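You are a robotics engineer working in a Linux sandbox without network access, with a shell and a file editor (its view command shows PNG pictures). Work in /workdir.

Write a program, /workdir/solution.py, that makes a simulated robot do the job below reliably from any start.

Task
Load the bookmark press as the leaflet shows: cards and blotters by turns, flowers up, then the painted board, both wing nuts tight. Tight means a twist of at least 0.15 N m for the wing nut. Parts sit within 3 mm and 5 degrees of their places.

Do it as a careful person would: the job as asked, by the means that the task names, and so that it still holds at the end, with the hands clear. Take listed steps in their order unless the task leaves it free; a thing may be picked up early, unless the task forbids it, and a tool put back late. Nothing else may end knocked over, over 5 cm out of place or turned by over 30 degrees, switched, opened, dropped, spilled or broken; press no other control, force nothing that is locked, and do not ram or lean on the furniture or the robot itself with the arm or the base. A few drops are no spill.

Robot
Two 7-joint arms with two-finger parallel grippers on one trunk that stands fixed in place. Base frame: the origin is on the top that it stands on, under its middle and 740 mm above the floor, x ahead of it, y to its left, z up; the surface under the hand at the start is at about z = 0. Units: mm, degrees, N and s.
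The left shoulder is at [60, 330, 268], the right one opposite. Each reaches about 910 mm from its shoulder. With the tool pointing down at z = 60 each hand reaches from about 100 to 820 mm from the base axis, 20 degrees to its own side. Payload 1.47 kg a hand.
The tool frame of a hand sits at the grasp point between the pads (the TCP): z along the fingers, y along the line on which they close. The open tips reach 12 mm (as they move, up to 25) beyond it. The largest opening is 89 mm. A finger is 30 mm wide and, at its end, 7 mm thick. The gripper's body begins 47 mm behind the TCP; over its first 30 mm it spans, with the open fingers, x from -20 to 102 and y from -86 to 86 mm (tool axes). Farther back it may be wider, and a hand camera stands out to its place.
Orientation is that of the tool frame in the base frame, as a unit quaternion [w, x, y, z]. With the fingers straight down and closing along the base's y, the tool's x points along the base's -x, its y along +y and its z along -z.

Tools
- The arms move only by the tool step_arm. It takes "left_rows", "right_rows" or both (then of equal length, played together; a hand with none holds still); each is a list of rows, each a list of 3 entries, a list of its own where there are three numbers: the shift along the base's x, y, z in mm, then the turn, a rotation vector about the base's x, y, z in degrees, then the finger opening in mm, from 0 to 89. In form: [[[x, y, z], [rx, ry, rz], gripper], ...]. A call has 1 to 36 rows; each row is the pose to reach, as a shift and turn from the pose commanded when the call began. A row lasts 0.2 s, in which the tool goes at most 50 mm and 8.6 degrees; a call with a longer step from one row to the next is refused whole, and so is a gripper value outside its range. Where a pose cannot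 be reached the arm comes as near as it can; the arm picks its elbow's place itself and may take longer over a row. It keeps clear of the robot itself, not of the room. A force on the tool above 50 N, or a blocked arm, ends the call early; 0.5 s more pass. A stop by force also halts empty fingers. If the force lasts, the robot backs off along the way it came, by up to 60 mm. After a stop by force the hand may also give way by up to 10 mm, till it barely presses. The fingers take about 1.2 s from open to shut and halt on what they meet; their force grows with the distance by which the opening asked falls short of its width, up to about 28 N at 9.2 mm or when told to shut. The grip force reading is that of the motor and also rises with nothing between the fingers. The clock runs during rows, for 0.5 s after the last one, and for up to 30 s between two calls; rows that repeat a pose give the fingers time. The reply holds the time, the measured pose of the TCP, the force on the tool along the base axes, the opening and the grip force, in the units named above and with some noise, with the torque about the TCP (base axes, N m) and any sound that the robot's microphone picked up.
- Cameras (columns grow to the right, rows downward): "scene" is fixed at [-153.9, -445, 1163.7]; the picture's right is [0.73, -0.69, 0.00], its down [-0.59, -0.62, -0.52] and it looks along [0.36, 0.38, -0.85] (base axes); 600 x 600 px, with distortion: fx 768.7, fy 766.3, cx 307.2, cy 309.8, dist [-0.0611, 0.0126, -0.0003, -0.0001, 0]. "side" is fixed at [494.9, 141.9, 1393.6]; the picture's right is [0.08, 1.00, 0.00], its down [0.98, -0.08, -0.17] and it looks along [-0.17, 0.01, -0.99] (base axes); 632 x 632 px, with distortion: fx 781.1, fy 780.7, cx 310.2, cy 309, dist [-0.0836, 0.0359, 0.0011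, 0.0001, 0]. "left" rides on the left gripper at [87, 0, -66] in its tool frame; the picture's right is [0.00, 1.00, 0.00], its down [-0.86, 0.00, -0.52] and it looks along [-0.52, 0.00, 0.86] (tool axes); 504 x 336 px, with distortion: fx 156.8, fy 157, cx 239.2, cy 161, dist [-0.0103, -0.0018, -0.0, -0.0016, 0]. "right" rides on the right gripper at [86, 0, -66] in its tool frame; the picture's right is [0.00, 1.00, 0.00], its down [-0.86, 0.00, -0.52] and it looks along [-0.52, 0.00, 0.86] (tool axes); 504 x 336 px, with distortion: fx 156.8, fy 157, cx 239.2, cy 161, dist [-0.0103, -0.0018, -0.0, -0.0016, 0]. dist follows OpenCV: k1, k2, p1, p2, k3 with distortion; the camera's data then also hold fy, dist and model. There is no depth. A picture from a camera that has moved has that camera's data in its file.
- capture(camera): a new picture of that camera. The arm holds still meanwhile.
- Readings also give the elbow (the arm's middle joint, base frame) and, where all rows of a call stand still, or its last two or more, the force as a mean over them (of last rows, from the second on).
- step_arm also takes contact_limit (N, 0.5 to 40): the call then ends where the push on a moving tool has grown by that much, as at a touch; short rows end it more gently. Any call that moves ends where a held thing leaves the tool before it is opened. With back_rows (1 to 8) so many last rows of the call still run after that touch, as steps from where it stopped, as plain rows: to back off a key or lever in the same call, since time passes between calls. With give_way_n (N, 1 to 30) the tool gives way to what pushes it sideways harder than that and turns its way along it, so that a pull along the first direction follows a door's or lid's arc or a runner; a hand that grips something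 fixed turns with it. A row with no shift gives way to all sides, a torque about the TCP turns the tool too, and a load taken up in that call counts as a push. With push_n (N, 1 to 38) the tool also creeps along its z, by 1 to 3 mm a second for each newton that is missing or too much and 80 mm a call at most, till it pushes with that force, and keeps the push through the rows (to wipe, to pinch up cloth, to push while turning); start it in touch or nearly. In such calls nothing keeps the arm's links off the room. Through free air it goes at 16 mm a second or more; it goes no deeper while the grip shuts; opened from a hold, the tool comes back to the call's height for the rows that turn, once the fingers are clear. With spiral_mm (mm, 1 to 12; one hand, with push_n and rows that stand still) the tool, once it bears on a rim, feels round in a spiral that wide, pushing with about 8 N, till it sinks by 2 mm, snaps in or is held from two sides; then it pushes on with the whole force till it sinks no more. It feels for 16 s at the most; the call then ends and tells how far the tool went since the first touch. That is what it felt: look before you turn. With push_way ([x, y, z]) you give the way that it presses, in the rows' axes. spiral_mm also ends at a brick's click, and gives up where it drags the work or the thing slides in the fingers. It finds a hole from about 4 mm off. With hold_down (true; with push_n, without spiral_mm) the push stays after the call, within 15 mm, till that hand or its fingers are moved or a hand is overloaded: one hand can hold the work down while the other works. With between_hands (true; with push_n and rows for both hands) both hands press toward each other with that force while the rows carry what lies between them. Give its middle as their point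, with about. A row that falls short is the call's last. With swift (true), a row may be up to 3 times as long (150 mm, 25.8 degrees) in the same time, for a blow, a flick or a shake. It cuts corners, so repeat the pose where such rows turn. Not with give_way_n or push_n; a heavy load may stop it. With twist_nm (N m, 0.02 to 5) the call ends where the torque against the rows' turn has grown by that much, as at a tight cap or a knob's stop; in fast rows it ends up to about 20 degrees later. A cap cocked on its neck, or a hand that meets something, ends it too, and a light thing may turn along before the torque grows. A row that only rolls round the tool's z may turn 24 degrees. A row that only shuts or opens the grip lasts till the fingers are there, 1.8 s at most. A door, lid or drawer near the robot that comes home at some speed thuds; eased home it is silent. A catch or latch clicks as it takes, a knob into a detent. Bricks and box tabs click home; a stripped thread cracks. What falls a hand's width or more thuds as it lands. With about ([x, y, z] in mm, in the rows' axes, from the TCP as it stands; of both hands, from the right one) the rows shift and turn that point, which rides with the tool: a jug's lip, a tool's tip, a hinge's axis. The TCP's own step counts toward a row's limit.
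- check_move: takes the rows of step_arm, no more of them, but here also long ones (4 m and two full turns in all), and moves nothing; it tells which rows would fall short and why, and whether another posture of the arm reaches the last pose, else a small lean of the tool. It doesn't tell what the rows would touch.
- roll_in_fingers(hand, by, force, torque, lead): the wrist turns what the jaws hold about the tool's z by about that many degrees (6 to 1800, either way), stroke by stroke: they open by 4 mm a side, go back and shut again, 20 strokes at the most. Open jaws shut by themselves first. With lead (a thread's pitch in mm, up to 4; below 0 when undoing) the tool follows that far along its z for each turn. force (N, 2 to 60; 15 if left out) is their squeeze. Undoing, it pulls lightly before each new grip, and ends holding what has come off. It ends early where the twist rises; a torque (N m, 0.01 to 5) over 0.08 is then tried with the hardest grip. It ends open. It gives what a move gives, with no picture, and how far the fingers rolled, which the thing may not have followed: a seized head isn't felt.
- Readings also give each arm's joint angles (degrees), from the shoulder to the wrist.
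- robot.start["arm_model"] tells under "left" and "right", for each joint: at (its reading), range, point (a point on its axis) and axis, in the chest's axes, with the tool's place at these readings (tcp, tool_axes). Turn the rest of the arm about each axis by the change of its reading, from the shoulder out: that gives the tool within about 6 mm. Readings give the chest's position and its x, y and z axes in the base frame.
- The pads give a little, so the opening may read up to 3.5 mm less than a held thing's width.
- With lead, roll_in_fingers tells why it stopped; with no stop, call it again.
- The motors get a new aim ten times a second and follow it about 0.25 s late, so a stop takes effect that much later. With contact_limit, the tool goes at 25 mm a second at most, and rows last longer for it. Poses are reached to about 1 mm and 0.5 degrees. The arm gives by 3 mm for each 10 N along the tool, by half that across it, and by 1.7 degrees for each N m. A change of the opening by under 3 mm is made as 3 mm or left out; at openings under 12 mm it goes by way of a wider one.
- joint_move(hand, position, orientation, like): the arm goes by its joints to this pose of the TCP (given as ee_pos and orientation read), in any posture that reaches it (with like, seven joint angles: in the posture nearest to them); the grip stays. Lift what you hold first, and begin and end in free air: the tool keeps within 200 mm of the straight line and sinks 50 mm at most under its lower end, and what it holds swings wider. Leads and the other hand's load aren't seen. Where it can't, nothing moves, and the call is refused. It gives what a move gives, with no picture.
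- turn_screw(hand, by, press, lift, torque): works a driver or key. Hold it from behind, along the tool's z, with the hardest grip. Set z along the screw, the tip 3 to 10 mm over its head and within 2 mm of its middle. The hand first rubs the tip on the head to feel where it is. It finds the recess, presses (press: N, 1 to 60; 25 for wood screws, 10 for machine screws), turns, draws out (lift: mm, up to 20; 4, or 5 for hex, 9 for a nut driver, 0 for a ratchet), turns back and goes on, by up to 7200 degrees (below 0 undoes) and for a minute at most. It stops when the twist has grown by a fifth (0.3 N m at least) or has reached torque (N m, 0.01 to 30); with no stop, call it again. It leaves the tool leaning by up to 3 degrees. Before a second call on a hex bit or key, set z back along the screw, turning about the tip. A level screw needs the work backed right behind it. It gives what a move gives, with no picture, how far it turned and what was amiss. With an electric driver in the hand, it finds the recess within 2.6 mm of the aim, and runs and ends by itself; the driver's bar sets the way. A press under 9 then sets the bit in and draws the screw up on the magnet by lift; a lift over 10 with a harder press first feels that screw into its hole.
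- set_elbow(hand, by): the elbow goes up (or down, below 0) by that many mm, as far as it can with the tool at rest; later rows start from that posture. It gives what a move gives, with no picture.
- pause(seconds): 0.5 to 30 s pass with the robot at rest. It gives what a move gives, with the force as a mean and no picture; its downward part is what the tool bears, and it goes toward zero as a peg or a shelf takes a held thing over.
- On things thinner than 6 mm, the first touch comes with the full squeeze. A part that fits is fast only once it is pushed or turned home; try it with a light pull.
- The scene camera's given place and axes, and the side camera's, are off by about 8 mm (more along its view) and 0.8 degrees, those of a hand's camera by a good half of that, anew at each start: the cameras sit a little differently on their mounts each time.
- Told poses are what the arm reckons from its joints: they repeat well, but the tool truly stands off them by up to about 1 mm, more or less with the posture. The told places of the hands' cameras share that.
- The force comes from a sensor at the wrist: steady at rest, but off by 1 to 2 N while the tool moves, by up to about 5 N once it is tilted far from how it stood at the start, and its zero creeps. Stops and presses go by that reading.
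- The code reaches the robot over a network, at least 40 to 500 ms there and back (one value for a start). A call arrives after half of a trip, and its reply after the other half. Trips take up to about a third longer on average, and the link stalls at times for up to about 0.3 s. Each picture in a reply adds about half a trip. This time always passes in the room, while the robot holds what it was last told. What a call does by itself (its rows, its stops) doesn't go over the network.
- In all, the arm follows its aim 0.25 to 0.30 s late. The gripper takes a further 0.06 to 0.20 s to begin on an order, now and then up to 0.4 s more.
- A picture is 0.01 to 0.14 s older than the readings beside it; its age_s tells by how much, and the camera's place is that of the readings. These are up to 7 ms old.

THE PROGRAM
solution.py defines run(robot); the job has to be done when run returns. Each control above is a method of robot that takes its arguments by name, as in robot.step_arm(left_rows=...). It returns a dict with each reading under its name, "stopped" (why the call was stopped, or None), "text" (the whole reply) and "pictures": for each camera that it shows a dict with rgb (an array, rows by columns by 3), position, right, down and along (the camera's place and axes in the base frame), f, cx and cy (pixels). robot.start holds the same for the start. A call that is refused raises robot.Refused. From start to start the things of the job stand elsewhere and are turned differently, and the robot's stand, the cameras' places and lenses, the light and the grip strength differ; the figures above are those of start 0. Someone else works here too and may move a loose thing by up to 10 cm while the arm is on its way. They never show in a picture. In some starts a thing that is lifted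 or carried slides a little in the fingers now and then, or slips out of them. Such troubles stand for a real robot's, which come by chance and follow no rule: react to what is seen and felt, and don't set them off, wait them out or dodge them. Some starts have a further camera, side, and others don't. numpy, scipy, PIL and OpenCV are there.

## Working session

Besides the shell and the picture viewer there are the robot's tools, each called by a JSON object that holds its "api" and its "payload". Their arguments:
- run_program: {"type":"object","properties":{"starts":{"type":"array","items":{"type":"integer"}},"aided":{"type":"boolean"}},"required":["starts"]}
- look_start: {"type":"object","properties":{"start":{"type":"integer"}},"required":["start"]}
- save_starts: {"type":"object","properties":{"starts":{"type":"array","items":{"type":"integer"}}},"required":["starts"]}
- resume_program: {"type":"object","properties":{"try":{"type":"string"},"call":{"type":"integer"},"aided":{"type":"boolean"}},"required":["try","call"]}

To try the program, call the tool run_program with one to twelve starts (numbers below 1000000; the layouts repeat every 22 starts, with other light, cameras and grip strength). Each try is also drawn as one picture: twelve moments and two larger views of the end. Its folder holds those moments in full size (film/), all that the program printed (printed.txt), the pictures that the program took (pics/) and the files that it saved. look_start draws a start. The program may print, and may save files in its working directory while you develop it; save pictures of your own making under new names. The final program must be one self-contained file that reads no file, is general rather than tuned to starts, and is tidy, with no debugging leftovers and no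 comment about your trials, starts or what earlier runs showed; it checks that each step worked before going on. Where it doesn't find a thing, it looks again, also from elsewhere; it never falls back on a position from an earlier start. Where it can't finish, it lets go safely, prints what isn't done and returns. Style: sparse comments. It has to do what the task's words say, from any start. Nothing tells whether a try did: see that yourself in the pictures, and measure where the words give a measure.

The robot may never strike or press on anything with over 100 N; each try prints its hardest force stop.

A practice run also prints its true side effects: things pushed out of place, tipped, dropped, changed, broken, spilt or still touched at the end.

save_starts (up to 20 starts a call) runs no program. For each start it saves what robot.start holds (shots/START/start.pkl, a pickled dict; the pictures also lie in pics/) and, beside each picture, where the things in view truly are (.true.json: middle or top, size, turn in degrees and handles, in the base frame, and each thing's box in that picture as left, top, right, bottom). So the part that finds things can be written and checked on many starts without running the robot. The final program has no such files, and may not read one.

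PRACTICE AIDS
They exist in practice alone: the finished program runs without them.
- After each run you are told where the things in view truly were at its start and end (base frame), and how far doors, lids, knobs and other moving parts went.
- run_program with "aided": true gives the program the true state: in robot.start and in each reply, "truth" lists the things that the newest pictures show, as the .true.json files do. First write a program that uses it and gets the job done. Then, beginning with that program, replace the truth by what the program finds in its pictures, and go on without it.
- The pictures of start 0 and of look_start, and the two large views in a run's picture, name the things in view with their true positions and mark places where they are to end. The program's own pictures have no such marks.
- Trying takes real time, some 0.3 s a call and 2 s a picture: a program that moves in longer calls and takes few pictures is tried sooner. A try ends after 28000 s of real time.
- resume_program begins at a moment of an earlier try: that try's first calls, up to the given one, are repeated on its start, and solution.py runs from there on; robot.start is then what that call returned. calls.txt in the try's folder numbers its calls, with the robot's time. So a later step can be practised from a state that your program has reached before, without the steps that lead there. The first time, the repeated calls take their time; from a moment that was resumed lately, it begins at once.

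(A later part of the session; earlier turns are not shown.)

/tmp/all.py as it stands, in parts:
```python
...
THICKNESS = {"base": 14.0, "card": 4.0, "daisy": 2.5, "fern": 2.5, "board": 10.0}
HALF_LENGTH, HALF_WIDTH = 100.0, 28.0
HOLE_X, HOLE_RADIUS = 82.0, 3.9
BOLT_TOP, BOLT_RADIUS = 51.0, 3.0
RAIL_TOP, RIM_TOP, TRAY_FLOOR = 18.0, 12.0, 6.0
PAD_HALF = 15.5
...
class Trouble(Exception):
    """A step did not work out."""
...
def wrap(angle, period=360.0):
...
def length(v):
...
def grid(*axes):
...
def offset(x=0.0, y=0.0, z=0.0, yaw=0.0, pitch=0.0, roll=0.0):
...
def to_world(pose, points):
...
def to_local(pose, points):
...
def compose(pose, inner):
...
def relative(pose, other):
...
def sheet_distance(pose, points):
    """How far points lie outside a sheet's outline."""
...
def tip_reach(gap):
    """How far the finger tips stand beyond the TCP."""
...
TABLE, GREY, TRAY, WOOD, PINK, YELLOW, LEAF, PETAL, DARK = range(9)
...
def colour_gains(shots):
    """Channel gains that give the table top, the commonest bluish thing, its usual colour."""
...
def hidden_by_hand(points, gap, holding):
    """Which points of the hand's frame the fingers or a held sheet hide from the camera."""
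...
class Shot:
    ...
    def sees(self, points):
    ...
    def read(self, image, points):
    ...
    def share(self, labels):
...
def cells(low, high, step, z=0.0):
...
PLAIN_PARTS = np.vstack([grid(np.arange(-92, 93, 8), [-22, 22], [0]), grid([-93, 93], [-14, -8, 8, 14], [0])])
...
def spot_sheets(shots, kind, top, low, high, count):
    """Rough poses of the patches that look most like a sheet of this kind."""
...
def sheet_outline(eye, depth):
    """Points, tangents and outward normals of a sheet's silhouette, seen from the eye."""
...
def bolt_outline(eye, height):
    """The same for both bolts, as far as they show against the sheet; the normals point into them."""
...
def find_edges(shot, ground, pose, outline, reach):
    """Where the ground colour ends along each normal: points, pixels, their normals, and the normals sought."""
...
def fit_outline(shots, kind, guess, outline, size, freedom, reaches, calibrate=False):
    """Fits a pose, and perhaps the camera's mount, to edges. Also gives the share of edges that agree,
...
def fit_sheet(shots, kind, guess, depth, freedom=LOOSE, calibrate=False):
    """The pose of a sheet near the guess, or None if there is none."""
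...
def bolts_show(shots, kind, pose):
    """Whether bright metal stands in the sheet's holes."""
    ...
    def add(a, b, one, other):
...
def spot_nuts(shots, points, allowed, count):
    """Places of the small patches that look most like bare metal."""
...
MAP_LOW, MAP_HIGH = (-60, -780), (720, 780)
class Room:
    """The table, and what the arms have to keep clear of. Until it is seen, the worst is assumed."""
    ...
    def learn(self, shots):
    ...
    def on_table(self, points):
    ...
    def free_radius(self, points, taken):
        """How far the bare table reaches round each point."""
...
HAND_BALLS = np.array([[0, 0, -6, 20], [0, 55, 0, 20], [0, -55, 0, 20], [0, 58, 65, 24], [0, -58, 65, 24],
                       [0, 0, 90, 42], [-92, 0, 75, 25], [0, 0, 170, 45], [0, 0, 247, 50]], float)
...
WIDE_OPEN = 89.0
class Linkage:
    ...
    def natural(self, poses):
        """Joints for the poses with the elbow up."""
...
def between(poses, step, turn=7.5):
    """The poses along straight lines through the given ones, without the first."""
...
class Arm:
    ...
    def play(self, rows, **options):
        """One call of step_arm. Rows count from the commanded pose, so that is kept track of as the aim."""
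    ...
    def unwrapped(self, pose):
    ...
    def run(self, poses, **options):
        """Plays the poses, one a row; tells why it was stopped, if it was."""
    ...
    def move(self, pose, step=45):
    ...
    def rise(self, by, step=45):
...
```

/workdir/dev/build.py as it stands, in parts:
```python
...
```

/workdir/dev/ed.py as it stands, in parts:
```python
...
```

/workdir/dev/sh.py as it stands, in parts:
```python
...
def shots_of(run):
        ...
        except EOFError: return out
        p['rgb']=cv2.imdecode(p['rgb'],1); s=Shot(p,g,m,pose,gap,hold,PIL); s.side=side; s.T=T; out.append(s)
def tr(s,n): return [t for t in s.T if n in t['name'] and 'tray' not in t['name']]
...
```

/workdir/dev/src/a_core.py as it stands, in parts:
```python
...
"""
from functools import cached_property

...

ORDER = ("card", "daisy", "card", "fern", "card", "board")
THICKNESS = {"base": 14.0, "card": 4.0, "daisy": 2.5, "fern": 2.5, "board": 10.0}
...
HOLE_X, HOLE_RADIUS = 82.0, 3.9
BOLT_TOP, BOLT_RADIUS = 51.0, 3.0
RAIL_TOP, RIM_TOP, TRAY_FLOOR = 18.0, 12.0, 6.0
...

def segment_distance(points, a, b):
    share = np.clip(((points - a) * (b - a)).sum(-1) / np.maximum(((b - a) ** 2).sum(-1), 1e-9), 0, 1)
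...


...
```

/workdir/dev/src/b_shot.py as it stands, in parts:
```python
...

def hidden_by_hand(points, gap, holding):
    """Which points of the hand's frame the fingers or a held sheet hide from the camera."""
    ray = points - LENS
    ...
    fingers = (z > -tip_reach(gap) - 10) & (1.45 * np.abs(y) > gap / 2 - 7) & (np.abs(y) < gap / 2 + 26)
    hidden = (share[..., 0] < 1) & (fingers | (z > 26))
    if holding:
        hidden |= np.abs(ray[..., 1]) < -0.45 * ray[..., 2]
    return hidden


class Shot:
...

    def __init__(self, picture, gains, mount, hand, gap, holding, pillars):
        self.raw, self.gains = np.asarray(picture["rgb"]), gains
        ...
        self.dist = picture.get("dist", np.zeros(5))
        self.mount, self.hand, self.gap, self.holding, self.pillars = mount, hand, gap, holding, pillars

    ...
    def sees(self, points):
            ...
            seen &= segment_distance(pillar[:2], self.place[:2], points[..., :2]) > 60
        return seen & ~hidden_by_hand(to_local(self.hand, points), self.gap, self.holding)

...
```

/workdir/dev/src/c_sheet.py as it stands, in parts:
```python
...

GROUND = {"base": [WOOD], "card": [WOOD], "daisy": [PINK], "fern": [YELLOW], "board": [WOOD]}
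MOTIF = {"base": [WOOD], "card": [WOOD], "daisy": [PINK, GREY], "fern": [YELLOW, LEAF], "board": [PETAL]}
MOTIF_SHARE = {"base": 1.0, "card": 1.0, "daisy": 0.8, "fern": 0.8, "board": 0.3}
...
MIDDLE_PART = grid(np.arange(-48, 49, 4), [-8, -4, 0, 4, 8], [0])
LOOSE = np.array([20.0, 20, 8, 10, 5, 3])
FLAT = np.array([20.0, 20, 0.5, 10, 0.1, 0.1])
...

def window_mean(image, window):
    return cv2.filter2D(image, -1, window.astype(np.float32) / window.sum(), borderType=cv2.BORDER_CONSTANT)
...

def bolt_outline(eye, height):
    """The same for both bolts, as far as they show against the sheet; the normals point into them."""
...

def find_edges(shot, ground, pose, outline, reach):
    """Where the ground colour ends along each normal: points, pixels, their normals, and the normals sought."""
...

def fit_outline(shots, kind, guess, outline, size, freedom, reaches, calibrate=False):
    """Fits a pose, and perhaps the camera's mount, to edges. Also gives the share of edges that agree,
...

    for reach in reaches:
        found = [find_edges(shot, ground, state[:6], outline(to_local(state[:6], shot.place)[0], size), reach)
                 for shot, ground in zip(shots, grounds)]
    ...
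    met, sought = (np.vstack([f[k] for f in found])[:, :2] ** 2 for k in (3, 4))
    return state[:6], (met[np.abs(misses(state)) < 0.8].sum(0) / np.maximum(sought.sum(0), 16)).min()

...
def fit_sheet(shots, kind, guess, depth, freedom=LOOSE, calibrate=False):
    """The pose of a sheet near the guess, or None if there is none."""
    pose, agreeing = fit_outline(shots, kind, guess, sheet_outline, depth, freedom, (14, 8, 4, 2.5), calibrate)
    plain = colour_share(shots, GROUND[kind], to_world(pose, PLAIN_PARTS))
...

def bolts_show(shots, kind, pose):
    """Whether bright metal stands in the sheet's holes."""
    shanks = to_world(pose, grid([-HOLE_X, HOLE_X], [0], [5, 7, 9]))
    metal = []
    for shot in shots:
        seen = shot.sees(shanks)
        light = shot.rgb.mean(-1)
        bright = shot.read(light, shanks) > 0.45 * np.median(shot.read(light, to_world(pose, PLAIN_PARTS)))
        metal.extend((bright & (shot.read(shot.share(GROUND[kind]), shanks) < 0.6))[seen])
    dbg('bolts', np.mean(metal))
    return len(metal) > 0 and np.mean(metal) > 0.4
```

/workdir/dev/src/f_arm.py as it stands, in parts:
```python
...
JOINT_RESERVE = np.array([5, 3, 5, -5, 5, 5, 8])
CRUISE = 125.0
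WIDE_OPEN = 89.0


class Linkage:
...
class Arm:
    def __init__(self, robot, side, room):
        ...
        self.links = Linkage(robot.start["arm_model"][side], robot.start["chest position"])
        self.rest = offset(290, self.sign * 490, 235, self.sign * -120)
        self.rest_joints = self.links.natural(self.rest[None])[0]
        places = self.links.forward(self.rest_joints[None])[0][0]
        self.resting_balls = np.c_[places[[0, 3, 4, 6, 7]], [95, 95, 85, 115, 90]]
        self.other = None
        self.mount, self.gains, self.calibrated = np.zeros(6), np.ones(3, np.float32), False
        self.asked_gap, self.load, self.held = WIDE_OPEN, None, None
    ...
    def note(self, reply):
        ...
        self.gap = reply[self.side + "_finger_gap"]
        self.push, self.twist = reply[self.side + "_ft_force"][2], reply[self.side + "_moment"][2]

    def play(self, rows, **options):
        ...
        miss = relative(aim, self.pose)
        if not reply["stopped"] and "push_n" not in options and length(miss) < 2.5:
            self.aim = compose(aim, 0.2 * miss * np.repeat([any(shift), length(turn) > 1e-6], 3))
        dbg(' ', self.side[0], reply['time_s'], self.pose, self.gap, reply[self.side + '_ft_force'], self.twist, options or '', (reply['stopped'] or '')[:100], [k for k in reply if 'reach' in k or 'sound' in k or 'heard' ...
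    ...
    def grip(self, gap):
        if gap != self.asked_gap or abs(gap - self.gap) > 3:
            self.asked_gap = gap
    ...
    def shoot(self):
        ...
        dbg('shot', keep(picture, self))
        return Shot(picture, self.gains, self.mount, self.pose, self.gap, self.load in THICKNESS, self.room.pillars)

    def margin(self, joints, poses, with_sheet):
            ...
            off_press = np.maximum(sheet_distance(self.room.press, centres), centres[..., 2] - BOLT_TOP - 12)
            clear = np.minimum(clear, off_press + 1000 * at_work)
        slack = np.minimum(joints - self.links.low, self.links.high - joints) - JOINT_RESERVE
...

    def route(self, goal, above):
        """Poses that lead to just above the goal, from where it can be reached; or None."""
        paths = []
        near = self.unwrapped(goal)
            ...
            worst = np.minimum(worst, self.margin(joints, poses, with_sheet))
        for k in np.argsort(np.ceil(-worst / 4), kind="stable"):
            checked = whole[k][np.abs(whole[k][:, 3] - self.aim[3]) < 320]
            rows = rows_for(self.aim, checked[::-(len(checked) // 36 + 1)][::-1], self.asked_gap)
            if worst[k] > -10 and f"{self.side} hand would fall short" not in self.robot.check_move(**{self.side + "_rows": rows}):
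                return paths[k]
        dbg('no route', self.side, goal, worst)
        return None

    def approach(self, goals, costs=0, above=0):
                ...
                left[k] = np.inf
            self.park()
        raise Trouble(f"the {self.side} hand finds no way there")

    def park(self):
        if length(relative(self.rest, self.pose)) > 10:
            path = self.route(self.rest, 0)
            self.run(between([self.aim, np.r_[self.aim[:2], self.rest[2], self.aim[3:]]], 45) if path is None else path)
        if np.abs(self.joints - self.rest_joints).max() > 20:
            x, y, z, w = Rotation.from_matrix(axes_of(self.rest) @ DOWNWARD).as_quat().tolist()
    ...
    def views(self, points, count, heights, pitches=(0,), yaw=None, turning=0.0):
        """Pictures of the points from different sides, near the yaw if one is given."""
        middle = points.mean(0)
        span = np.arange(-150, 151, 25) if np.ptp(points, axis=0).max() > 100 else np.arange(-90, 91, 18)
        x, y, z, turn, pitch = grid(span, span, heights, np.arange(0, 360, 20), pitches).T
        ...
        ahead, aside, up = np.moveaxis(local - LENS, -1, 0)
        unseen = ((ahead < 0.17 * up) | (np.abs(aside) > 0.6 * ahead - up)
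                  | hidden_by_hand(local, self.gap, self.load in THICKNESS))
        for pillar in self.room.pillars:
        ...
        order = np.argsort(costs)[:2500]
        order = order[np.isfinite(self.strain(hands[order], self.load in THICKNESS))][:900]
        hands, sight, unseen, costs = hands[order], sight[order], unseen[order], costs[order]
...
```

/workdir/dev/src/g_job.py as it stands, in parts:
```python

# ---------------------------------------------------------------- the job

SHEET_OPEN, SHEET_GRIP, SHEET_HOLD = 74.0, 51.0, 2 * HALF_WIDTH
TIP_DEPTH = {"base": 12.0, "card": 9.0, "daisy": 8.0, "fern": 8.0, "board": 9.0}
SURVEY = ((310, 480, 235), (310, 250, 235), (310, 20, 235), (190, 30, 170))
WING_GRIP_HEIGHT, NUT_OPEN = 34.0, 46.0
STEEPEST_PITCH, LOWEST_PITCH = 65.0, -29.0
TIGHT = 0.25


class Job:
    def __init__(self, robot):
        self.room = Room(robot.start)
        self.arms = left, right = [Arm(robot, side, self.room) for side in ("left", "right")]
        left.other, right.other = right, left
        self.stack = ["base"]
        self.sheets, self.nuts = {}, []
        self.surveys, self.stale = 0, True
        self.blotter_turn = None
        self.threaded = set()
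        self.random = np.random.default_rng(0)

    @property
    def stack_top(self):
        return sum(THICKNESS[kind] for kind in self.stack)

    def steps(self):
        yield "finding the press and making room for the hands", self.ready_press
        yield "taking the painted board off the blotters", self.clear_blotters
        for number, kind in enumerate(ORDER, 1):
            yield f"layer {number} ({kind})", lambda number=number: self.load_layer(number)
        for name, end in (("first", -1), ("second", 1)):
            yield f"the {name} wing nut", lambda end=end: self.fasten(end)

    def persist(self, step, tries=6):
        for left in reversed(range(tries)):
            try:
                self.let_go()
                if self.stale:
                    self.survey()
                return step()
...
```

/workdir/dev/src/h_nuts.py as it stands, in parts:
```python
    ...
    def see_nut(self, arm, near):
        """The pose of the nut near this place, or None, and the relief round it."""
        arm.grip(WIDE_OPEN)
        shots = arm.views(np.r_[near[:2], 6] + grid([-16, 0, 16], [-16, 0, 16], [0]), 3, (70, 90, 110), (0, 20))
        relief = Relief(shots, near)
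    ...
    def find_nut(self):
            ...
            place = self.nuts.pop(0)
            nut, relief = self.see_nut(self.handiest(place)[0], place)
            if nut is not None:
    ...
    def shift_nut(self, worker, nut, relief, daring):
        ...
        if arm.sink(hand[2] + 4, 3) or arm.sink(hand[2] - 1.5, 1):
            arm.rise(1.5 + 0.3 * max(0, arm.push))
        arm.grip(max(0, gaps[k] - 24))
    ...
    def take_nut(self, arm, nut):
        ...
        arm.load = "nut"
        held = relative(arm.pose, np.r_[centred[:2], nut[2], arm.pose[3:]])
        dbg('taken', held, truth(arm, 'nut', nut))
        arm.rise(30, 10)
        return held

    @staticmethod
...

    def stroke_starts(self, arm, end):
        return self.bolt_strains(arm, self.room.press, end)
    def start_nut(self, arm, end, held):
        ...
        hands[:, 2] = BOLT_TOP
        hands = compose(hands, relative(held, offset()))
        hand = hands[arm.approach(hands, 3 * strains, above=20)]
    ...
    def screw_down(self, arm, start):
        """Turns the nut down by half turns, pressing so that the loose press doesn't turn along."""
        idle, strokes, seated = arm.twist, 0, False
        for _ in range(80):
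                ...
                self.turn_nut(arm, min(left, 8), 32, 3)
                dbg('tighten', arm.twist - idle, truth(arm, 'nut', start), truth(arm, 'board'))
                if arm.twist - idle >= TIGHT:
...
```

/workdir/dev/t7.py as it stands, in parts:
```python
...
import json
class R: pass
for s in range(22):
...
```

```bash
cd /workdir && cp -r dev/src dev/src_018 && python - <<'E'
exec(open('dev/ed.py').read())
# no more views while holding
rep('''def hidden_by_hand(points, gap, holding):
    """Which points of the hand's frame the fingers or a held sheet hide from the camera."""''','''def hidden_by_hand(points, gap):
    """Which points of the hand's frame the fingers hide from the camera."""''')
rep("""    hidden = (share[..., 0] < 1) & (fingers | (z > 26))
    if holding:
        hidden |= np.abs(ray[..., 1]) < -0.45 * ray[..., 2]
    return hidden
""","""    return (share[..., 0] < 1) & (fingers | (z > np.where(np.abs(y) < gap / 4, 38, 26)))
""")
rep("hand, gap, holding, pillars):","hand, gap, pillars):")
rep("self.gap, self.holding, self.pillars = mount, hand, gap, holding, pillars","self.gap, self.pillars = mount, hand, gap, pillars")
rep("self.gap, self.holding)","self.gap)")
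rep("self.gap, self.load in THICKNESS, self.room.pillars","self.gap, self.room.pillars")
rep("""        unseen = ((ahead < 0.17 * up) | (np.abs(aside) > 0.6 * ahead - up)
                  | hidden_by_hand(local, self.gap, self.load in THICKNESS))""","""        unseen = (ahead < 0.17 * up) | (np.abs(aside) > 0.6 * ahead - up) | hidden_by_hand(local, self.gap)""")
rep("self.strain(hands[order], self.load in THICKNESS)","self.strain(hands[order])")
rep("""        middle = points.mean(0)
""","""        self.grip(WIDE_OPEN)
        middle = points.mean(0)
""")
rep("""round it.\"\"\"
        arm.grip(WIDE_OPEN)
""","""round it.\"\"\"
""")
rep("def segment_distance(","""def inverse(pose):
    return relative(pose, offset())


def segment_distance(""")
rep("relative(held, offset())","inverse(held)")
# sheets
cut("GROUND = {","MOTIF = {",'''TAN = [WOOD, YELLOW]
GROUND = {"base": TAN, "card": TAN, "daisy": [PINK], "fern": TAN, "board": TAN}
''')
rep('MOTIF = {"base": [WOOD],','MOTIF = {"base": TAN,')
cut("LOOSE = np","def window_mean",'''# how far a fitted pose may stray from its guess
LOOSE = np.array([20.0, 20, 8, 10, 5, 3])
FALLEN = np.array([20.0, 20, 20, 10, 10, 15])
FLAT = np.array([20.0, 20, 0.5, 10, 0.1, 0.1])
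STACKED = np.array([20.0, 20, 3, 10, 0.3, 0.2])
PINCHED = np.array([15.0, 2, 5, 1, 8, 0.2])


''')
cut("def bolt_outline(","def find_edges(","")
rep("def fit_outline(shots, kind, guess, outline, size, freedom, reaches, calibrate=False):","def fit_outline(shots, kind, guess, depth, freedom, calibrate):")
rep("for reach in reaches:","for reach in (14, 8, 4, 2.5):")
rep("outline(to_local(state[:6], shot.place)[0], size), reach)","sheet_outline(to_local(state[:6], shot.place)[0], depth), reach)")
rep("guess, sheet_outline, depth, freedom, (14, 8, 4, 2.5), calibrate)","guess, depth, freedom, calibrate)")
rep("misses(state)) < 0.8]","misses(state)) < 1.1]")
cut("def bolts_show(",None,'''def bolts_show(shots, kind, pose):
    """Whether both bolts show against the sheet, as far as they are seen from the side."""
    shanks = grid([-HOLE_X, HOLE_X], [0], np.arange(4, BOLT_TOP - pose[2], 1.5))
    covered = []
    for shot in shots:
        eye = to_local(pose, shot.place)[0]
        behind = eye + (shanks - eye) * eye[2] / (eye[2] - shanks[:, 2:])
        telling = (length((behind - shanks)[:, :2]) > HOLE_RADIUS + 2.5) & (sheet_distance(offset(), behind) < -2)
        points = to_world(pose, shanks)
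        covered.extend((shot.read(shot.share(GROUND[kind]), points) < 0.7)[telling & shot.sees(points)])
    dbg('bolts', len(covered), np.sum(covered))
    return np.sum(covered) >= 0.3 * len(covered) - 2


def fit_press(shots, layers, guess, calibrate):
    """The pose of the press's top if the press is near the guess and holds so many layers, else None."""
    kind, top = STACK[layers], sum(THICKNESS[kind] for kind in STACK[:layers + 1])

    def roughs():
        yield offset(*guess[:2], top, guess[3])
        yield from spot_sheets(shots[-1:], kind, top, guess[:2] - 220, guess[:2] + 220, 3)

    for rough in roughs():
        if length(rough[:2] - guess[:2]) < 115:
            depth = THICKNESS[kind] if kind == "daisy" else top
            pose = fit_sheet(shots, kind, rough, depth, FLAT if calibrate else STACKED, calibrate)
            if pose is not None and abs(pose[2] - top) < (2 if layers < 2 else 3.5) and bolts_show(shots, kind, pose):
                return offset(*pose[:2], top, guess[3] + wrap(pose[3] - guess[3], 180))
            if calibrate:
                shots[0].mount[:] = 0
    return None


def sheet_near(shots, kind, guess, press):
    """The pose of the loose sheet of this kind that is nearest to the guess, or None."""
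    for freedom, tops, tilts in ((LOOSE, [guess[2]], offset()[None]),
                                 (FALLEN, [5, 30, 55], offset(pitch=[0, 15, -15, 0, 0], roll=[0, 0, 0, 35, -35]))):
        roughs = [pose for top in tops for pose in spot_sheets(shots, kind, top, guess[:2] - 220, guess[:2] + 220, 3)]
        for rough in sorted(roughs, key=lambda pose: length(pose[:2] - guess[:2]))[:4]:
            for tilt in tilts:
                pose = fit_sheet(shots, kind, rough + tilt, THICKNESS[kind], freedom)
                if pose is not None and not (press is not None and is_top_of(press, pose)):
                    return pose
    return None


def is_top_of(press, pose):
    x, y, z, yaw, pitch, _ = relative(press, pose)
    return max(abs(x), abs(y), abs(wrap(yaw, 180))) < 5 and z < 4 and abs(pitch) < 3
''')
rep('ORDER = ("card",','STACK = ("base", "card",')
rep("BOLT_TOP, BOLT_RADIUS = 51.0, 3.0","BOLT_TOP = 51.0")
# arm
rep("CRUISE = 125.0","CRUISE = 105.0")
rep("self.rest = offset(290, self.sign * 490, 235, self.sign * -120)","self.rest = REST[side]")
rep("WIDE_OPEN = 89.0\n",'WIDE_OPEN = 89.0\nREST = {"left": offset(170, 570, 235, -140), "right": offset(290, -490, 235, 120)}\n')
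rep("[95, 95, 85, 115, 90]","[112, 95, 85, 115, 90]")
rep("""            clear = np.minimum(clear, off_press + 1000 * at_work)""","""            off_press[:, len(HAND_BALLS):len(balls)] += 15
            clear = np.minimum(clear, off_press + 1000 * at_work)""")
rep("""        if not reply["stopped"] and "push_n" not in options and length(miss) < 2.5:
""","""        if not reply["stopped"] and "push_n" in options:
            self.aim = np.r_[aim[:2], self.pose[2] - 0.4 * self.force[2], aim[3:]]
        elif not reply["stopped"] and length(miss) < 2.5:
""")
rep("""self.push, self.twist = reply[self.side + "_ft_force"][2], reply""","""self.force, self.twist = np.array(reply[self.side + "_ft_force"]), reply""")
rep("arm.push","arm.force[2]",2)
cut("    def route(self","        paths = []",'''    def route(self, goal, above, insist=False):
        """Poses that lead to just above the goal, from where it can be reached; or None."""
''')
rep("""        for k in np.argsort(np.ceil(-worst / 4), kind="stable"):""","""        order = np.argsort(np.ceil(-worst / 4), kind="stable")
        for k in order[worst[order] > min(0, self.margin(self.joints[None], self.pose[None], with_sheet)[0]) - 10]:""")
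rep("if worst[k] > -10 and f","if f")
rep("""goal, worst)
        return None""","""goal, worst)
        return paths[order[0]] if insist else None""")
rep("""            path = self.route(self.rest, 0)
            self.run(between([self.aim, np.r_[self.aim[:2], self.rest[2], self.aim[3:]]], 45) if path is None else path)
""","""            self.run(self.route(self.rest, 0, insist=True))
""")
rep("        if np.abs(self.joints - self.rest_joints).max() > 20:","        if np.abs(self.joints - self.rest_joints).max() > 25:")

open('dev/src/g_job.py','w').write('''

# ---------------------------------------------------------------- the job

SHEET_OPEN, SHEET_GRIP, SHEET_HOLD = 74.0, 51.0, 2 * HALF_WIDTH
TIP_DEPTH = {"base": 12.0, "card": 9.0, "daisy": 8.0, "fern": 8.0, "board": 9.0}
SURVEY = ((310, 480, 235), (310, 250, 235), (310, 20, 235), (190, 30, 170))
WING_GRIP_HEIGHT, NUT_OPEN = 34.0, 46.0
STEEPEST_PITCH, LOWEST_PITCH = 65.0, -29.0
TIGHT, TIGHT_ENOUGH = 0.28, 0.2


class Job:
    def __init__(self, robot):
        self.room = Room(robot.start)
        self.refused = robot.Refused
        self.arms = left, right = [Arm(robot, side, self.room) for side in ("left", "right")]
        left.other, right.other = right, left
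        self.layers, self.layers_wanted = 0, 0
        self.sheets, self.nuts = {}, []
        self.surveys, self.stale = 0, True
        self.origin, self.stray = None, None
        self.started = set()
        self.random = np.random.default_rng(0)

    def steps(self):
        yield "finding the press and making room for the hands", self.ready_press
        yield "taking the painted board off the blotters", self.clear_blotters
        for number in range(1, len(STACK)):
            yield f"layer {number} ({STACK[number]})", partial(self.load_layer, number)
        for name, end in (("first", -1), ("second", 1)):
            yield f"the {name} wing nut", partial(self.fasten, end)

    def persist(self, step, tries=8):
        for left in reversed(range(tries)):
            try:
                self.let_go()
                if self.stale:
                    self.survey()
                return step()
            except (Trouble, self.refused) as trouble:
                dbg('TROUBLE', trouble)
                if not left:
                    raise
                print(f"Looking again: {trouble}.")
                self.stale = True

    def let_go(self):
        """Puts down whatever a hand still holds."""
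        for arm in self.arms:
            if arm.load and self.holds(arm):
                if arm.load == "nut":
                    arm.approach(self.nut_spots(arm, np.arange(0, 360, 45)) + offset(z=70))
                    arm.sink(20)
                else:
                    self.set_aside(arm, back=True)
            if arm.load or arm.asked_gap < NUT_OPEN:
                self.release(arm, max(NUT_OPEN, arm.gap + 18))

    @staticmethod
    def holds(arm):
        return arm.gap > arm.asked_gap + 1.5

    def release(self, arm, gap):
        if arm.load in THICKNESS:
            self.stray = arm.load, offset(*arm.pose[:2], 25, arm.pose[3])
        arm.load = None
        arm.grip(min(gap, WIDE_OPEN))
        arm.rise(30, 15)

    # ------------------------------------------------------------ finding things

    def survey(self):
        """Looks over the whole table, each time from other places."""
        shots = []
        for arm in sorted(self.arms, key=lambda arm: -length(arm.pose[:3] - arm.rest[:3])):
            arm.park()
            arm.grip(WIDE_OPEN)
            own = []
            for x, y, z in SURVEY:
                shifts = self.random.uniform(-1, 1, (12, 6)) * [25, 25, 15, 12, 5, 0]
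                arm.approach(offset(x, arm.sign * y, z, arm.sign * -95, 22) + shifts, np.arange(12) / 20)
                own.append(arm.shoot())
            if not self.surveys:
                arm.gains[:] = colour_gains(own[1:])
            shots += own
        self.surveys += 1
        self.room.learn(shots)
        spotted = {kind: [pose for pose in spot_sheets(shots, kind, top, MAP_LOW, MAP_HIGH, 7) if self.room.on_table(pose)]
                   for kind, top in (("base", 14), ("card", 22), ("daisy", 20), ("fern", 20), ("board", 28))}
        uncovered = self.find_press(spotted[STACK[self.layers]])
        self.sheets = {kind: [pose for pose in spotted[kind] if sheet_distance(self.room.press, pose[None, :3]) > -15]
                       for kind in STACK[self.layers + 1:]}
        if self.stray and self.stray[0] in self.sheets:
            kind, place = self.stray
            self.sheets[kind].sort(key=lambda pose: length(pose[:2] - place[:2]))
            self.sheets[kind].insert(len(self.sheets[kind]) if uncovered else 0, place)
        points = cells(MAP_LOW, MAP_HIGH, 2, 7)
        allowed = self.room.on_table(points)
        for pose in sum(self.sheets.values(), [self.room.press]):
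            allowed &= sheet_distance(pose, points) > 8
        self.nuts = spot_nuts(shots, points, allowed, 8)
        self.stale = not uncovered
        dbg('survey', uncovered, {k: [p[[0, 1, 3]].round().tolist() for p in v] for k, v in self.sheets.items()})

    def handiest(self, place):
        """The arm with more freedom above the place."""
        around = offset(*place[:2], 80, np.arange(0, 360, 30))
        return min(self.arms, key=lambda arm: np.minimum(arm.strain(around), 1.5).sum()
                   + length(place[:2] - arm.links.shoulder[:2]) / 100)

    def find_press(self, candidates):
        """Tells whether the press shows as it should; if not, it counts as covered where it was last seen."""
        known = self.room.press
        if known is not None:
            candidates = [known] + [pose for pose in candidates if 40 < length(pose[:2] - known[:2]) < 130]
        for pose in candidates[:5]:
            self.room.press = pose if known is None else offset(*pose[:3], known[3] + wrap(pose[3] - known[3], 180))
            with suppress(Trouble):
                self.measure_press(self.handiest(pose), 2)
                return True
        self.room.press = known
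        if known is None or not self.stray:
            raise Trouble("the press is not to be seen")
        return False

    def measure_press(self, arm, count=1, yaw=None):
        """Measures the press as this arm sees it and counts its layers. The first time, also the camera's mount."""
        for _ in range(3):
            guess = self.room.press
            points = to_world(guess, grid([-106, -82, 0, 82, 106], [-30, 0, 30], [0]))
            if arm.calibrated:
                shots = arm.views(points, count, (110, 130, 150), yaw=yaw, turning=1.5)
            else:
                shots = arm.views(points, 6, (105, 140), (0, 20), turning=1.5)
            for layers in range(self.layers_wanted, self.layers - 1, -1):
                press = fit_press(shots, layers, guess, not arm.calibrated)
                if press is not None:
                    break
            else:
                break
            dbg('press', arm.side, layers, press, '' if arm.calibrated else arm.mount, truth(arm, 'base'))
            self.room.press, self.layers = press, layers
            if length(relative(guess, press)) < 20:
                arm.calibrated = True
                return press
        raise Trouble("the press is not as it should be")

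    # ------------------------------------------------------------ sheets

    @staticmethod
    def sheet_grasps(kind, sheet):
        """Both ways to take a sheet by its long edges, a little toward the camera's end."""
        sheet = sheet - offset(roll=sheet[..., 5] * (np.abs(sheet[..., 5]) < 6))
        reach = tip_reach(SHEET_HOLD)
        grasps = compose(sheet[..., None, :], offset([-4, 4], 0, reach - TIP_DEPTH[kind], [0, 180]))
        tips = to_world(grasps, grid([-PAD_HALF, PAD_HALF], [-HALF_WIDTH, HALF_WIDTH], [-reach]))
        return grasps + offset(z=np.maximum(0, 0.5 - tips[..., 2].min(-1)))

    def arm_for(self, kind, *sheets):
        strains = [sum(arm.strain(self.sheet_grasps(kind, sheet), True).min() for sheet in sheets)
                   + length(sheets[0][:2] - arm.links.shoulder[:2]) / 1000 + arm.setbacks for arm in self.arms]
        return self.arms[np.argmin(strains)] if np.isfinite(min(strains)) else None

    def hover_over(self, arm, kind, sheet):
        """Closes in on a sheet by sight; returns its pose and the grasp under the hand."""
        for _ in range(5):
            sheet = sheet_near([arm.shoot()], kind, sheet, None if kind == "base" else self.room.press)
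            if sheet is None:
                raise Trouble(f"the {kind} is not where it was")
            dbg('sheet', sheet, truth(arm, kind, sheet))
            if sheet[2] < THICKNESS[kind] + 3:
                sheet[4:] = 0
            grasps = self.sheet_grasps(kind, sheet)
            misses = length(relative(grasps + offset(z=45), arm.pose))
            grasp = grasps[misses.argmin()]
            if misses.min() < 9:
                return sheet, grasp
            if length(relative(grasp, arm.pose)[[0, 1, 3]]) < 25:
                arm.move(grasp + offset(z=45))
            else:
                arm.approach(grasps, above=45)
        raise Trouble(f"the {kind} does not lie still")

    def pick_sheet(self, arm, kind, sheet):
        if arm is None:
            raise Trouble(f"the {kind} is out of reach")
        arm.grip(SHEET_OPEN)
        grasps = self.sheet_grasps(kind, sheet)
        arm.approach(grasps, above=125 - grasps[0, 2])
        for _ in range(5):
            sheet, grasp = self.hover_over(arm, kind, sheet)
            self.pinch_sheet(arm, sheet, grasp)
            arm.load, arm.held = kind, relative(arm.pose, offset(*sheet[:3], *grasp[3:]))
            if self.holds(arm):
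                arm.run(between([arm.aim, arm.aim + offset(z=25)], 10))
            if self.holds(arm):
                on_rails = abs(sheet[2] - THICKNESS[kind] - RAIL_TOP) < 3 and length(sheet[4:]) < 4
                self.origin = sheet * [1, 1, 1, 1, 0, 0] if on_rails and not self.stale else None
                return
            self.release(arm, SHEET_OPEN)
        raise Trouble(f"the {kind} does not stay in the fingers")

    @staticmethod
    def pinch_sheet(arm, sheet, grasp):
        """Shuts the fingers on a sheet's edges. If it lies flat on something, they are pressed down meanwhile."""
        flat = sheet[2] < 7
        if flat:
            arm.grip(SHEET_HOLD + 7)
        arm.move(compose(grasp, offset(z=22)), 20)
        if arm.run(between([arm.aim, arm.unwrapped(grasp + offset(z=2 * flat))], 4), contact_limit=4) or flat:
            arm.run(np.tile(arm.aim, (6, 1)), push_n=5)
            arm.asked_gap = SHEET_GRIP
            arm.run(np.tile(arm.aim, (6, 1)), push_n=8)
        else:
            arm.grip(SHEET_GRIP)

    def sheet_in_hand(self, arm):
        """Measures the held sheet's pose in the hand's frame."""
        kind = arm.load
        if not self.holds(arm):
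            raise Trouble(f"the {kind} slipped out")
        shot = arm.shoot()
        for shift in offset([0, 12, -12, 0, 0], pitch=[0, 0, 0, 12, -12]):
            guess = compose(arm.pose, arm.held * [1, 0, 1, 0, 1, 0] + shift)
            pose = fit_sheet([shot], kind, guess, THICKNESS[kind], PINCHED)
            if pose is not None:
                arm.held = relative(arm.pose, pose)
                dbg('held', arm.held)
                return arm.held
        self.origin = None
        raise Trouble(f"the {kind} is askew in the fingers")

    def taken(self):
        sheets = sum(self.sheets.values(), [self.room.press])
        return [(pose, True) for pose in sheets if pose is not None] + [(place, False) for place in self.nuts[:3]]

    def sheet_spots(self, kind, near):
        """Free places on the table for a sheet, and their costs."""
        x, y, yaw = grid(np.arange(160, 620, 20), np.arange(-600, 601, 20), np.arange(0, 180, 15)).T
        spots = offset(x, y, THICKNESS[kind], yaw)
        room = self.room.free_radius(to_world(spots, grid(np.arange(-80, 81, 20), [0], [0])), self.taken()).min(1)
        costs = length(spots[:, :2] - near[:2]) / 300 + 3 * np.exp((45 - room) / 15)
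        if self.room.press is not None:
            costs += 3 * np.exp(-sheet_distance(self.room.press, spots[:, :3]) / 100)
        order = np.argsort(costs)
        order = order[room[order] > 42][:300]
        if not len(order):
            raise Trouble(f"there is no free place for the {kind}")
        return spots[order], costs[order]

    def set_aside(self, arm, rate=lambda spots: 0, back=False):
        """Lays the held sheet on the table, or back on the tray's rails; returns where."""
        kind, origin, self.origin = arm.load, self.origin, None
        spots, costs = (origin[None], 0) if back and origin is not None else self.sheet_spots(kind, arm.pose)
        costs = np.tile(costs + rate(spots), 2)
        spots = np.vstack([spots, spots + offset(yaw=180)])
        hands = compose(spots, inverse(arm.held))
        k = arm.approach(hands, costs, above=25)
        if not self.holds(arm):
            raise Trouble(f"the {kind} slipped out")
        arm.sink(hands[k, 2] - 2, 3)
        self.release(arm, SHEET_OPEN)
        self.stray = None
        return spots[k]

    @staticmethod
    def bolt_strains(arm, press, end):
        """Hand poses on a bolt, each with the strain of a clockwise half turn from there."""
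        x, y, _ = np.moveaxis(to_world(press, [[end * HOLE_X, 0, 0]]), -1, 0)
        hands = offset(x, y, BOLT_TOP + WING_GRIP_HEIGHT - 8, np.arange(0, 360, 30))
        strain = arm.strain(hands)
        wrist = arm.links.natural(hands.reshape(-1, 6))[:, 6].reshape(strain.shape)
        past_end = np.abs(np.abs(np.roll(wrist, 3, -1) - wrist) + np.abs(np.roll(wrist, 6, -1) - np.roll(wrist, 3, -1)) - 180) > 30
        return hands, np.where(past_end, np.inf, np.max([np.roll(strain, k, -1) for k in range(7)], 0))

    def press_strain(self, presses):
        laying = sum(arm.strain(self.sheet_grasps("base", presses) + offset(z=20), True).min(-1) for arm in self.arms)
        return laying + sum(np.min([self.bolt_strains(arm, presses, end)[1].min(-1) for arm in self.arms], 0)
                            for end in (-1, 1))

    def ready_press(self):
        press = self.room.press
        dbg('press strain', self.press_strain(press))
        if self.press_strain(press) > 2.2:
            arm = self.arm_for("base", press)
            self.pick_sheet(arm, "base", press)
            self.room.bare |= sheet_distance(press, self.room.points) < 8
            self.room.press = None
            arm.calibrated = arm.other.calibrated = False
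            self.room.press = self.set_aside(arm, lambda spots: 2 * self.press_strain(spots))
        for arm in self.arms:
            if not arm.calibrated:
                self.measure_press(arm)

    def loose(self, kind):
        if not self.sheets[kind]:
            raise Trouble(f"no {kind} is to be seen")
        return self.sheets[kind][0]

    def clear_blotters(self):
        board = self.loose("board")
        blotters = self.sheets["daisy"][:1] + self.sheets["fern"][:1]
        apart = len(blotters) == 2 and min(sheet_distance(b, to_world(board, PLAIN_PARTS)).min() for b in blotters) > 30
        if self.stale or not apart and self.room.free_radius(to_world(board, grid([-80, 80], [-42, 42], [0])), []).min() == 0:
            arm = self.arm_for("board", board)
            self.pick_sheet(arm, "board", board)
            self.sheets["board"] = [self.set_aside(arm)]
            shots = arm.views(to_world(board, PLAIN_PARTS), 1, (200,), (20,))
            for kind in ("daisy", "fern"):
                self.sheets[kind] = spot_sheets(shots, kind, 20, board[:2] - 330, board[:2] + 330, 1) or self.sheets[kind]

    def load_layer(self, number):
        self.layers_wanted, kind = number, STACK[number]
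        if self.layers == number:
            return
        sheet = self.loose(kind)
        arm = self.arm_for(kind, sheet, self.room.press + offset(z=15))
        if arm is None:
            giver = self.arm_for(kind, sheet)
            self.pick_sheet(giver, kind, sheet)
            arm = giver.other
            sheet = self.set_aside(giver, lambda spots: 3 * arm.strain(self.sheet_grasps(kind, spots), True).min(-1))
        ways = self.room.press + offset(z=THICKNESS[kind] + 25, yaw=[0, 180])
        costs = arm.strain(ways, True) + np.minimum(arm.strain(compose(ways, offset(z=70))), 2)
        flip = offset(yaw=180 * costs.argmin())
        if not self.stale:
            self.measure_press(arm, yaw=ways[costs.argmin(), 3])
        self.pick_sheet(arm, kind, sheet)
        self.sheets[kind].pop(0)
        self.thread_sheet(arm, self.room.press + flip)
        self.measure_press(arm, yaw=arm.pose[3])
        if self.layers < number:
            raise Trouble(f"the {kind} is not on the stack")
        self.stray = None

    def thread_sheet(self, arm, press):
        """Brings both holes of the held sheet over the bolts and lets it down on the stack."""
        kind = arm.load
        thickness = THICKNESS[kind]
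        over = offset(*press[:2], BOLT_TOP + thickness, press[3])
        arm.approach(compose(over, inverse(arm.held))[None], above=25)
        self.sheet_in_hand(arm)
        for attempt in range(9):
            trial = over + self.random.normal(0, [0.4, 0.4, 0, 0.25, 0, 0]) * np.sqrt(attempt)
            hand = compose(trial, inverse(arm.held))
            arm.move(hand + offset(z=9), 10)
            tips = to_world(hand, grid([-PAD_HALF, PAD_HALF], [0], [-tip_reach(SHEET_HOLD)]))[:, 2].min()
            lowest = hand[2] - min(tips, BOLT_TOP) + press[2] + 1.5
            arm.sink(max(lowest, hand[2] - 7), 1.5)
            sheet = compose(arm.pose, self.sheet_in_hand(arm))
            dbg('threaded', attempt, relative(over, sheet), truth(arm, kind, sheet), truth(arm, 'base'))
            if to_world(sheet, grid([-HOLE_X, HOLE_X], [0], [-thickness]))[:, 2].max() < BOLT_TOP - 4.5:
                arm.sink(lowest, 4, 5)
                return self.release(arm, SHEET_OPEN)
            arm.rise(10, 5)
        raise Trouble(f"the {kind} does not go over the bolts")
''')
rep("from functools import cached_property","from contextlib import suppress\nfrom functools import cached_property, partial")
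rep("        self.other = None\n","        self.other, self.setbacks = None, 0\n")
rep("""            self.park()
        raise Trouble(f"the {self.side} hand finds""","""            self.park()
        self.setbacks, self.other.setbacks = 2, 0
        raise Trouble(f"the {self.side} hand finds""")
rep("self.handiest(place)[0]","self.handiest(place)")
rep("(70, 90, 110)","(75, 95, 115)")
rep("""        held = relative(arm.pose, np.r_[centred[:2], nut[2], arm.pose[3:]])
        dbg('taken', held, truth(arm, 'nut', nut))
        arm.rise(30, 10)
        return held
""","""        arm.held = relative(arm.pose, np.r_[centred[:2], nut[2], arm.pose[3:]])
        dbg('taken', arm.held, truth(arm, 'nut', nut))
        arm.rise(30, 10)
""")
cut("    def stroke_starts(",None,'''    def start_nut(self, arm, end):
        """Sets the held nut on the bolt's tip and turns it till a light pull shows it to be fast."""
        hands, strains = self.bolt_strains(arm, self.room.press, end)
        hands[:, 2] = BOLT_TOP
        hands = compose(hands, inverse(arm.held))
        hand = hands[arm.approach(hands, 3 * strains, above=20)]
        arm.sag = np.zeros(3)
        for spiral in (0, 4, 7):
            arm.move(hand + offset(z=7), 10)
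            if not self.on_wings(arm):
                raise Trouble("the nut slipped")
            arm.run(np.tile(arm.aim, (3, 1)))
            free = arm.force[2]
            arm.sink(hand[2] - 6, 1)
            dbg('on bolt', arm.pose - hand, truth(arm, 'nut', hand), truth(arm, 'base'))
            if spiral:
                arm.run(np.tile(arm.aim, (3, 1)), push_n=6, spiral_mm=spiral)
            start = np.r_[arm.pose[:2] if spiral else hand[:2], hand[2] - 2, hand[3:]]
            self.turn_nut(arm, start, 180, 5, 22, twist_nm=0.08)
            arm.move(np.r_[start[:2], arm.pose[2] + 5, arm.aim[3:]], 2)
            arm.run(np.tile(arm.aim, (3, 1)))
            dbg('pull', free - arm.force[2], truth(arm, 'nut', hand), truth(arm, 'base'))
            if free - arm.force[2] > 0.6:
                self.started.add(end)
                arm.load = None
                arm.rise(-5, 2)
                return start
            arm.rise(10)
        raise Trouble("the nut does not catch the thread")

    @staticmethod
    def turn_nut(arm, start, by, push, step, **options):
        """Turns clockwise under a push. The push bends the arm aside, which is learnt and made up for."""
        shift = ((start - arm.aim)[:3] - push * arm.sag) * [1, 1, 0]
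        yaws = np.r_[0, np.linspace(0, -by, int(np.ceil(by / step)) + 1), [-by] * 2]
        stopped = arm.play([[shift.tolist(), [0, 0, yaw], 0] for yaw in yaws.tolist()], push_n=push, **options)
        if not stopped and push >= 10:
            arm.sag += 0.4 * ((arm.pose - start)[:3] - 0.15 * arm.force) / push
        return stopped

    def find_wings(self, arm, start):
        """Takes the wings of a nut on the bolt, near this pose; returns the pose that does, or None."""
        for above, yaw in grid([1.5, 4.5], [0, -60, -120]):
            hand = start + offset(z=above, yaw=yaw)
            arm.move(hand)
            arm.grip(0)
            if self.on_wings(arm):
                return hand
            arm.grip(NUT_OPEN)
        return None

    def regrip(self, arm, start):
        """Lets go of the wings and takes them again half a turn back."""
        arm.asked_gap = NUT_OPEN
        arm.run(np.tile(np.r_[start[:2], arm.pose[2] + 1, arm.aim[3:]], (4, 1)))
        back = (start[3] - arm.aim[3] + 90) % 360 - 90
        arm.play([[[0, 0, 0], [0, 0, yaw], NUT_OPEN] for yaw in np.linspace(0, back, 10)[1:].tolist()])
        if self.find_wings(arm, start) is None:
            raise Trouble("the nut is not on the bolt")

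    def screw_down(self, arm, start):
        """Turns the nut down by half turns, pressing so that the loose press doesn't turn along."""
        idle, strokes, twists = 0, 0, None
        while strokes < 20:
            left = 180 - ((start[3] - arm.aim[3] + 90) % 360 - 90)
            if left < 5:
                if twists:
                    self.ease_off(arm, start)
                strokes += 1
                self.regrip(arm, start + offset(z=-min(6, strokes / 2)))
            elif twists is None:
                twists = [] if self.turn_nut(arm, start, left, 10, 22, twist_nm=0.08) else None
                dbg('stroke', strokes, arm.sag, truth(arm, 'nut', start), truth(arm, 'board'))
            else:
                self.turn_nut(arm, start, min(left, 8), 34, 3)
                twists.append(arm.twist - idle)
                dbg('tighten', twists[-1], truth(arm, 'nut', start), truth(arm, 'board'))
                if twists[-1] >= TIGHT or len(twists) > 2 and min(twists[-3:]) >= TIGHT_ENOUGH:
                    self.ease_off(arm, start)
                    return self.release(arm, NUT_OPEN)
                if len(twists) > 12 or len(twists) > 4 and twists[-1] < 0.08:
                    twists = None
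        self.ease_off(arm, start)
        raise Trouble("the nut does not get tight")

    @staticmethod
    def ease_off(arm, start):
        ends = [arm.aim, np.r_[start[:2], arm.aim[2:]]]
        arm.run(np.linspace(*ends, 4)[[1, 2, 3, 3, 3, 3, 3, 3]], push_n=2)

    def fasten(self, end):
        def screwing_arm(place):
            return min(self.arms, key=lambda arm: self.bolt_strains(arm, self.room.press, end)[1].min()
                       + length(place[:2] - arm.links.shoulder[:2]) / 1000 + arm.setbacks)

        if end in self.started:
            arm = screwing_arm(self.room.press)
            hands, strains = self.bolt_strains(arm, self.measure_press(arm, 3), end)
            start = hands[arm.approach(hands, 3 * strains, above=25)]
            arm.grip(NUT_OPEN)
            if self.find_wings(arm, start) is not None:
                return self.screw_down(arm, start + offset(z=5))
            self.started.remove(end)
        nut, relief = self.find_nut()
        arm = screwing_arm(nut)
        self.measure_press(arm, 3)
        for attempt in range(8):
            place = self.shift_nut(arm, nut, relief, 0.5 * max(0, attempt - 1)) if nut[5] else nut[:3]
            nut, relief = self.see_nut(arm, place)
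            if nut is None:
                raise Trouble("the nut is not where it should be")
            if nut[5] == 0:
                self.take_nut(arm, nut)
                return self.screw_down(arm, self.start_nut(arm, end))
        raise Trouble("the nut does not stand up")
''')
rep("idle, strokes, twists = 0, 0, None","strokes, twists = 0, None")
rep("arm.twist - idle","arm.twist")
rep("self.other, self.setbacks = None, 0","self.other, self.setbacks, self.sag = None, 0, np.zeros(3)")
E
sed -i 's/s=Shot(p,g,m,pose,gap,hold,PIL)/s=Shot(p,g,m,pose,gap,PIL)/' dev/sh.py; python dev/build.py; python dev/t6.py | cut -c1-110 | head -22
```

```text
1480 linesTraceback (most recent call last):
  File "/workdir/dev/t6.py", line 5, in <module>
    r=R(); r.start=pickle.load(open(f'shots/{s}/start.pkl','rb')); j=Job(r); th={}
                                                                     ~~~^^^
  File "/tmp/all.py", line 879, in __init__
    self.refused = robot.Refused
                   ^^^^^^^^^^^^^
AttributeError: 'R' object has no attribute 'Refused'
```

```bash
cd /workdir && sed -i 's/class R: pass/class R: Refused=IOError/' dev/t6.py dev/t7.py && python - <<'E'
exec(open('dev/ed.py').read())
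rep("""            arm.move(hand)
            arm.grip(0)
""","""            arm.move(hand)
            arm.idle_twist += (arm.twist - arm.idle_twist) / 3
            arm.grip(0)
""")
rep("twists.append(arm.twist)","twists.append(arm.twist - arm.idle_twist)")
rep("self.other, self.setbacks, self.sag = None, 0, np.zeros(3)","self.other, self.setbacks = None, 0\n        self.sag, self.idle_twist = np.zeros(3), 0.0")
E
python dev/t6.py | cut -c1-72 | head -22
cat > dev/x1.py <<'E'

_steps=Job.steps
def _thin(self):
    arm=self.arms[1]; sheet=self.loose('daisy')
    for i in range(5):
        dbg('THIN',i); self.pick_sheet(arm,'daisy',sheet); self.sheet_in_hand(arm); sheet=self.set_aside(arm); self.sheets['daisy']=[sheet]
def steps(self):
    S=list(_steps(self))
    return S[:2]+[('thin',lambda:_thin(self))]+S[2:]
Job.steps=steps
E
python dev/build.py dev/x1.py
```

```text
0 press [0.0, 0.0] [[0.0, 0.0], [0.0, 0.0]] c:lll d:r f:r b:r ('l', 0.0,
1 press [0.0, 0.0] [[0.0, 0.0], [0.0, 0.0]] c:lll d:r f:r b:r ('r', 0.0,
2 press [0.0, 0.0] [[0.0, 0.0], [0.0, 0.0]] c:lll d:r f:r b:r ('l', 0.0,
3 press [0.0, 0.0] [[0.0, 0.0], [0.0, 0.0]] c:lll d:r f:r b:r ('l', 0.0,
4 press [0.6, 0.6] [[0.7, 0.7], [0.0, 0.0]] c:rll d:r f:r b:r ('l', 0.0,
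5 press [0.5, 0.0] [[inf, 0.6], [0.1, 0.1]] c:lll d:r f:r b:r ('l', 0.3,
6 press [inf, inf] [[inf, inf], [inf, 0.4]] c:lll d:r f:r b:r ('l', 0.0,
7 press [0.0, 0.0] [[0.1, 0.0], [0.0, 0.0]] c:lll d:r f:r b:r ('r', 0.2,
8 press [0.4, 0.0] [[0.0, 0.0], [inf, 0.4]] c:lll d:r f:r b:r ('l', 0.0,
9 press [0.0, 0.1] [[0.2, 0.4], [0.0, 0.0]] c:lll d:r f:r b:r ('l', 0.4,
10 press [0.0, 0.0] [[0.1, 0.1], [0.0, 0.0]] c:lll d:r f:r b:r ('l', 0.0
11 press [0.1, 0.0] [[0.4, 0.1], [0.0, 0.0]] c:lll d:r f:r b:r ('l', 0.0
12 press [0.0, 0.0] [[0.0, 0.0], [0.0, 0.0]] c:lll d:r f:r b:r ('l', 0.6
13 press [0.0, 0.0] [[0.1, 0.1], [0.0, 0.0]] c:lll d:r f:r b:r ('l', 0.1
14 press [0.2, 0.0] [[0.6, 0.6], [0.0, 0.0]] c:lll d:r f:r b:l ('l', 0.3
15 press [0.1, 0.2] [[0.1, 0.1], [0.0, 0.0]] c:lll d:r f:r b:r ('r', 2.2
16 press [0.0, 0.0] [[0.0, 0.0], [0.0, 0.0]] c:lll d:r f:r b:r ('l', 0.2
17 press [0.0, 0.0] [[inf, 0.3], [0.0, 0.0]] c:lll d:r f:r b:r ('l', 0.0
18 press [0.0, 0.0] [[0.0, 0.0], [0.0, 0.0]] c:lll d:r f:r b:r ('r', 0.1
19 press [0.3, 0.2] [[0.2, 0.2], [0.0, 0.0]] c:lll d:r f:r b:r ('r', 0.0
20 press [0.0, 0.0] [[0.0, 0.0], [0.0, 0.0]] c:rll d:r f:r b:r ('l', 0.8
21 press [0.0, 0.0] [[0.0, inf], [0.0, 0.0]] c:lll d:r f:r b:r ('l', 0.0
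1492 lines
```

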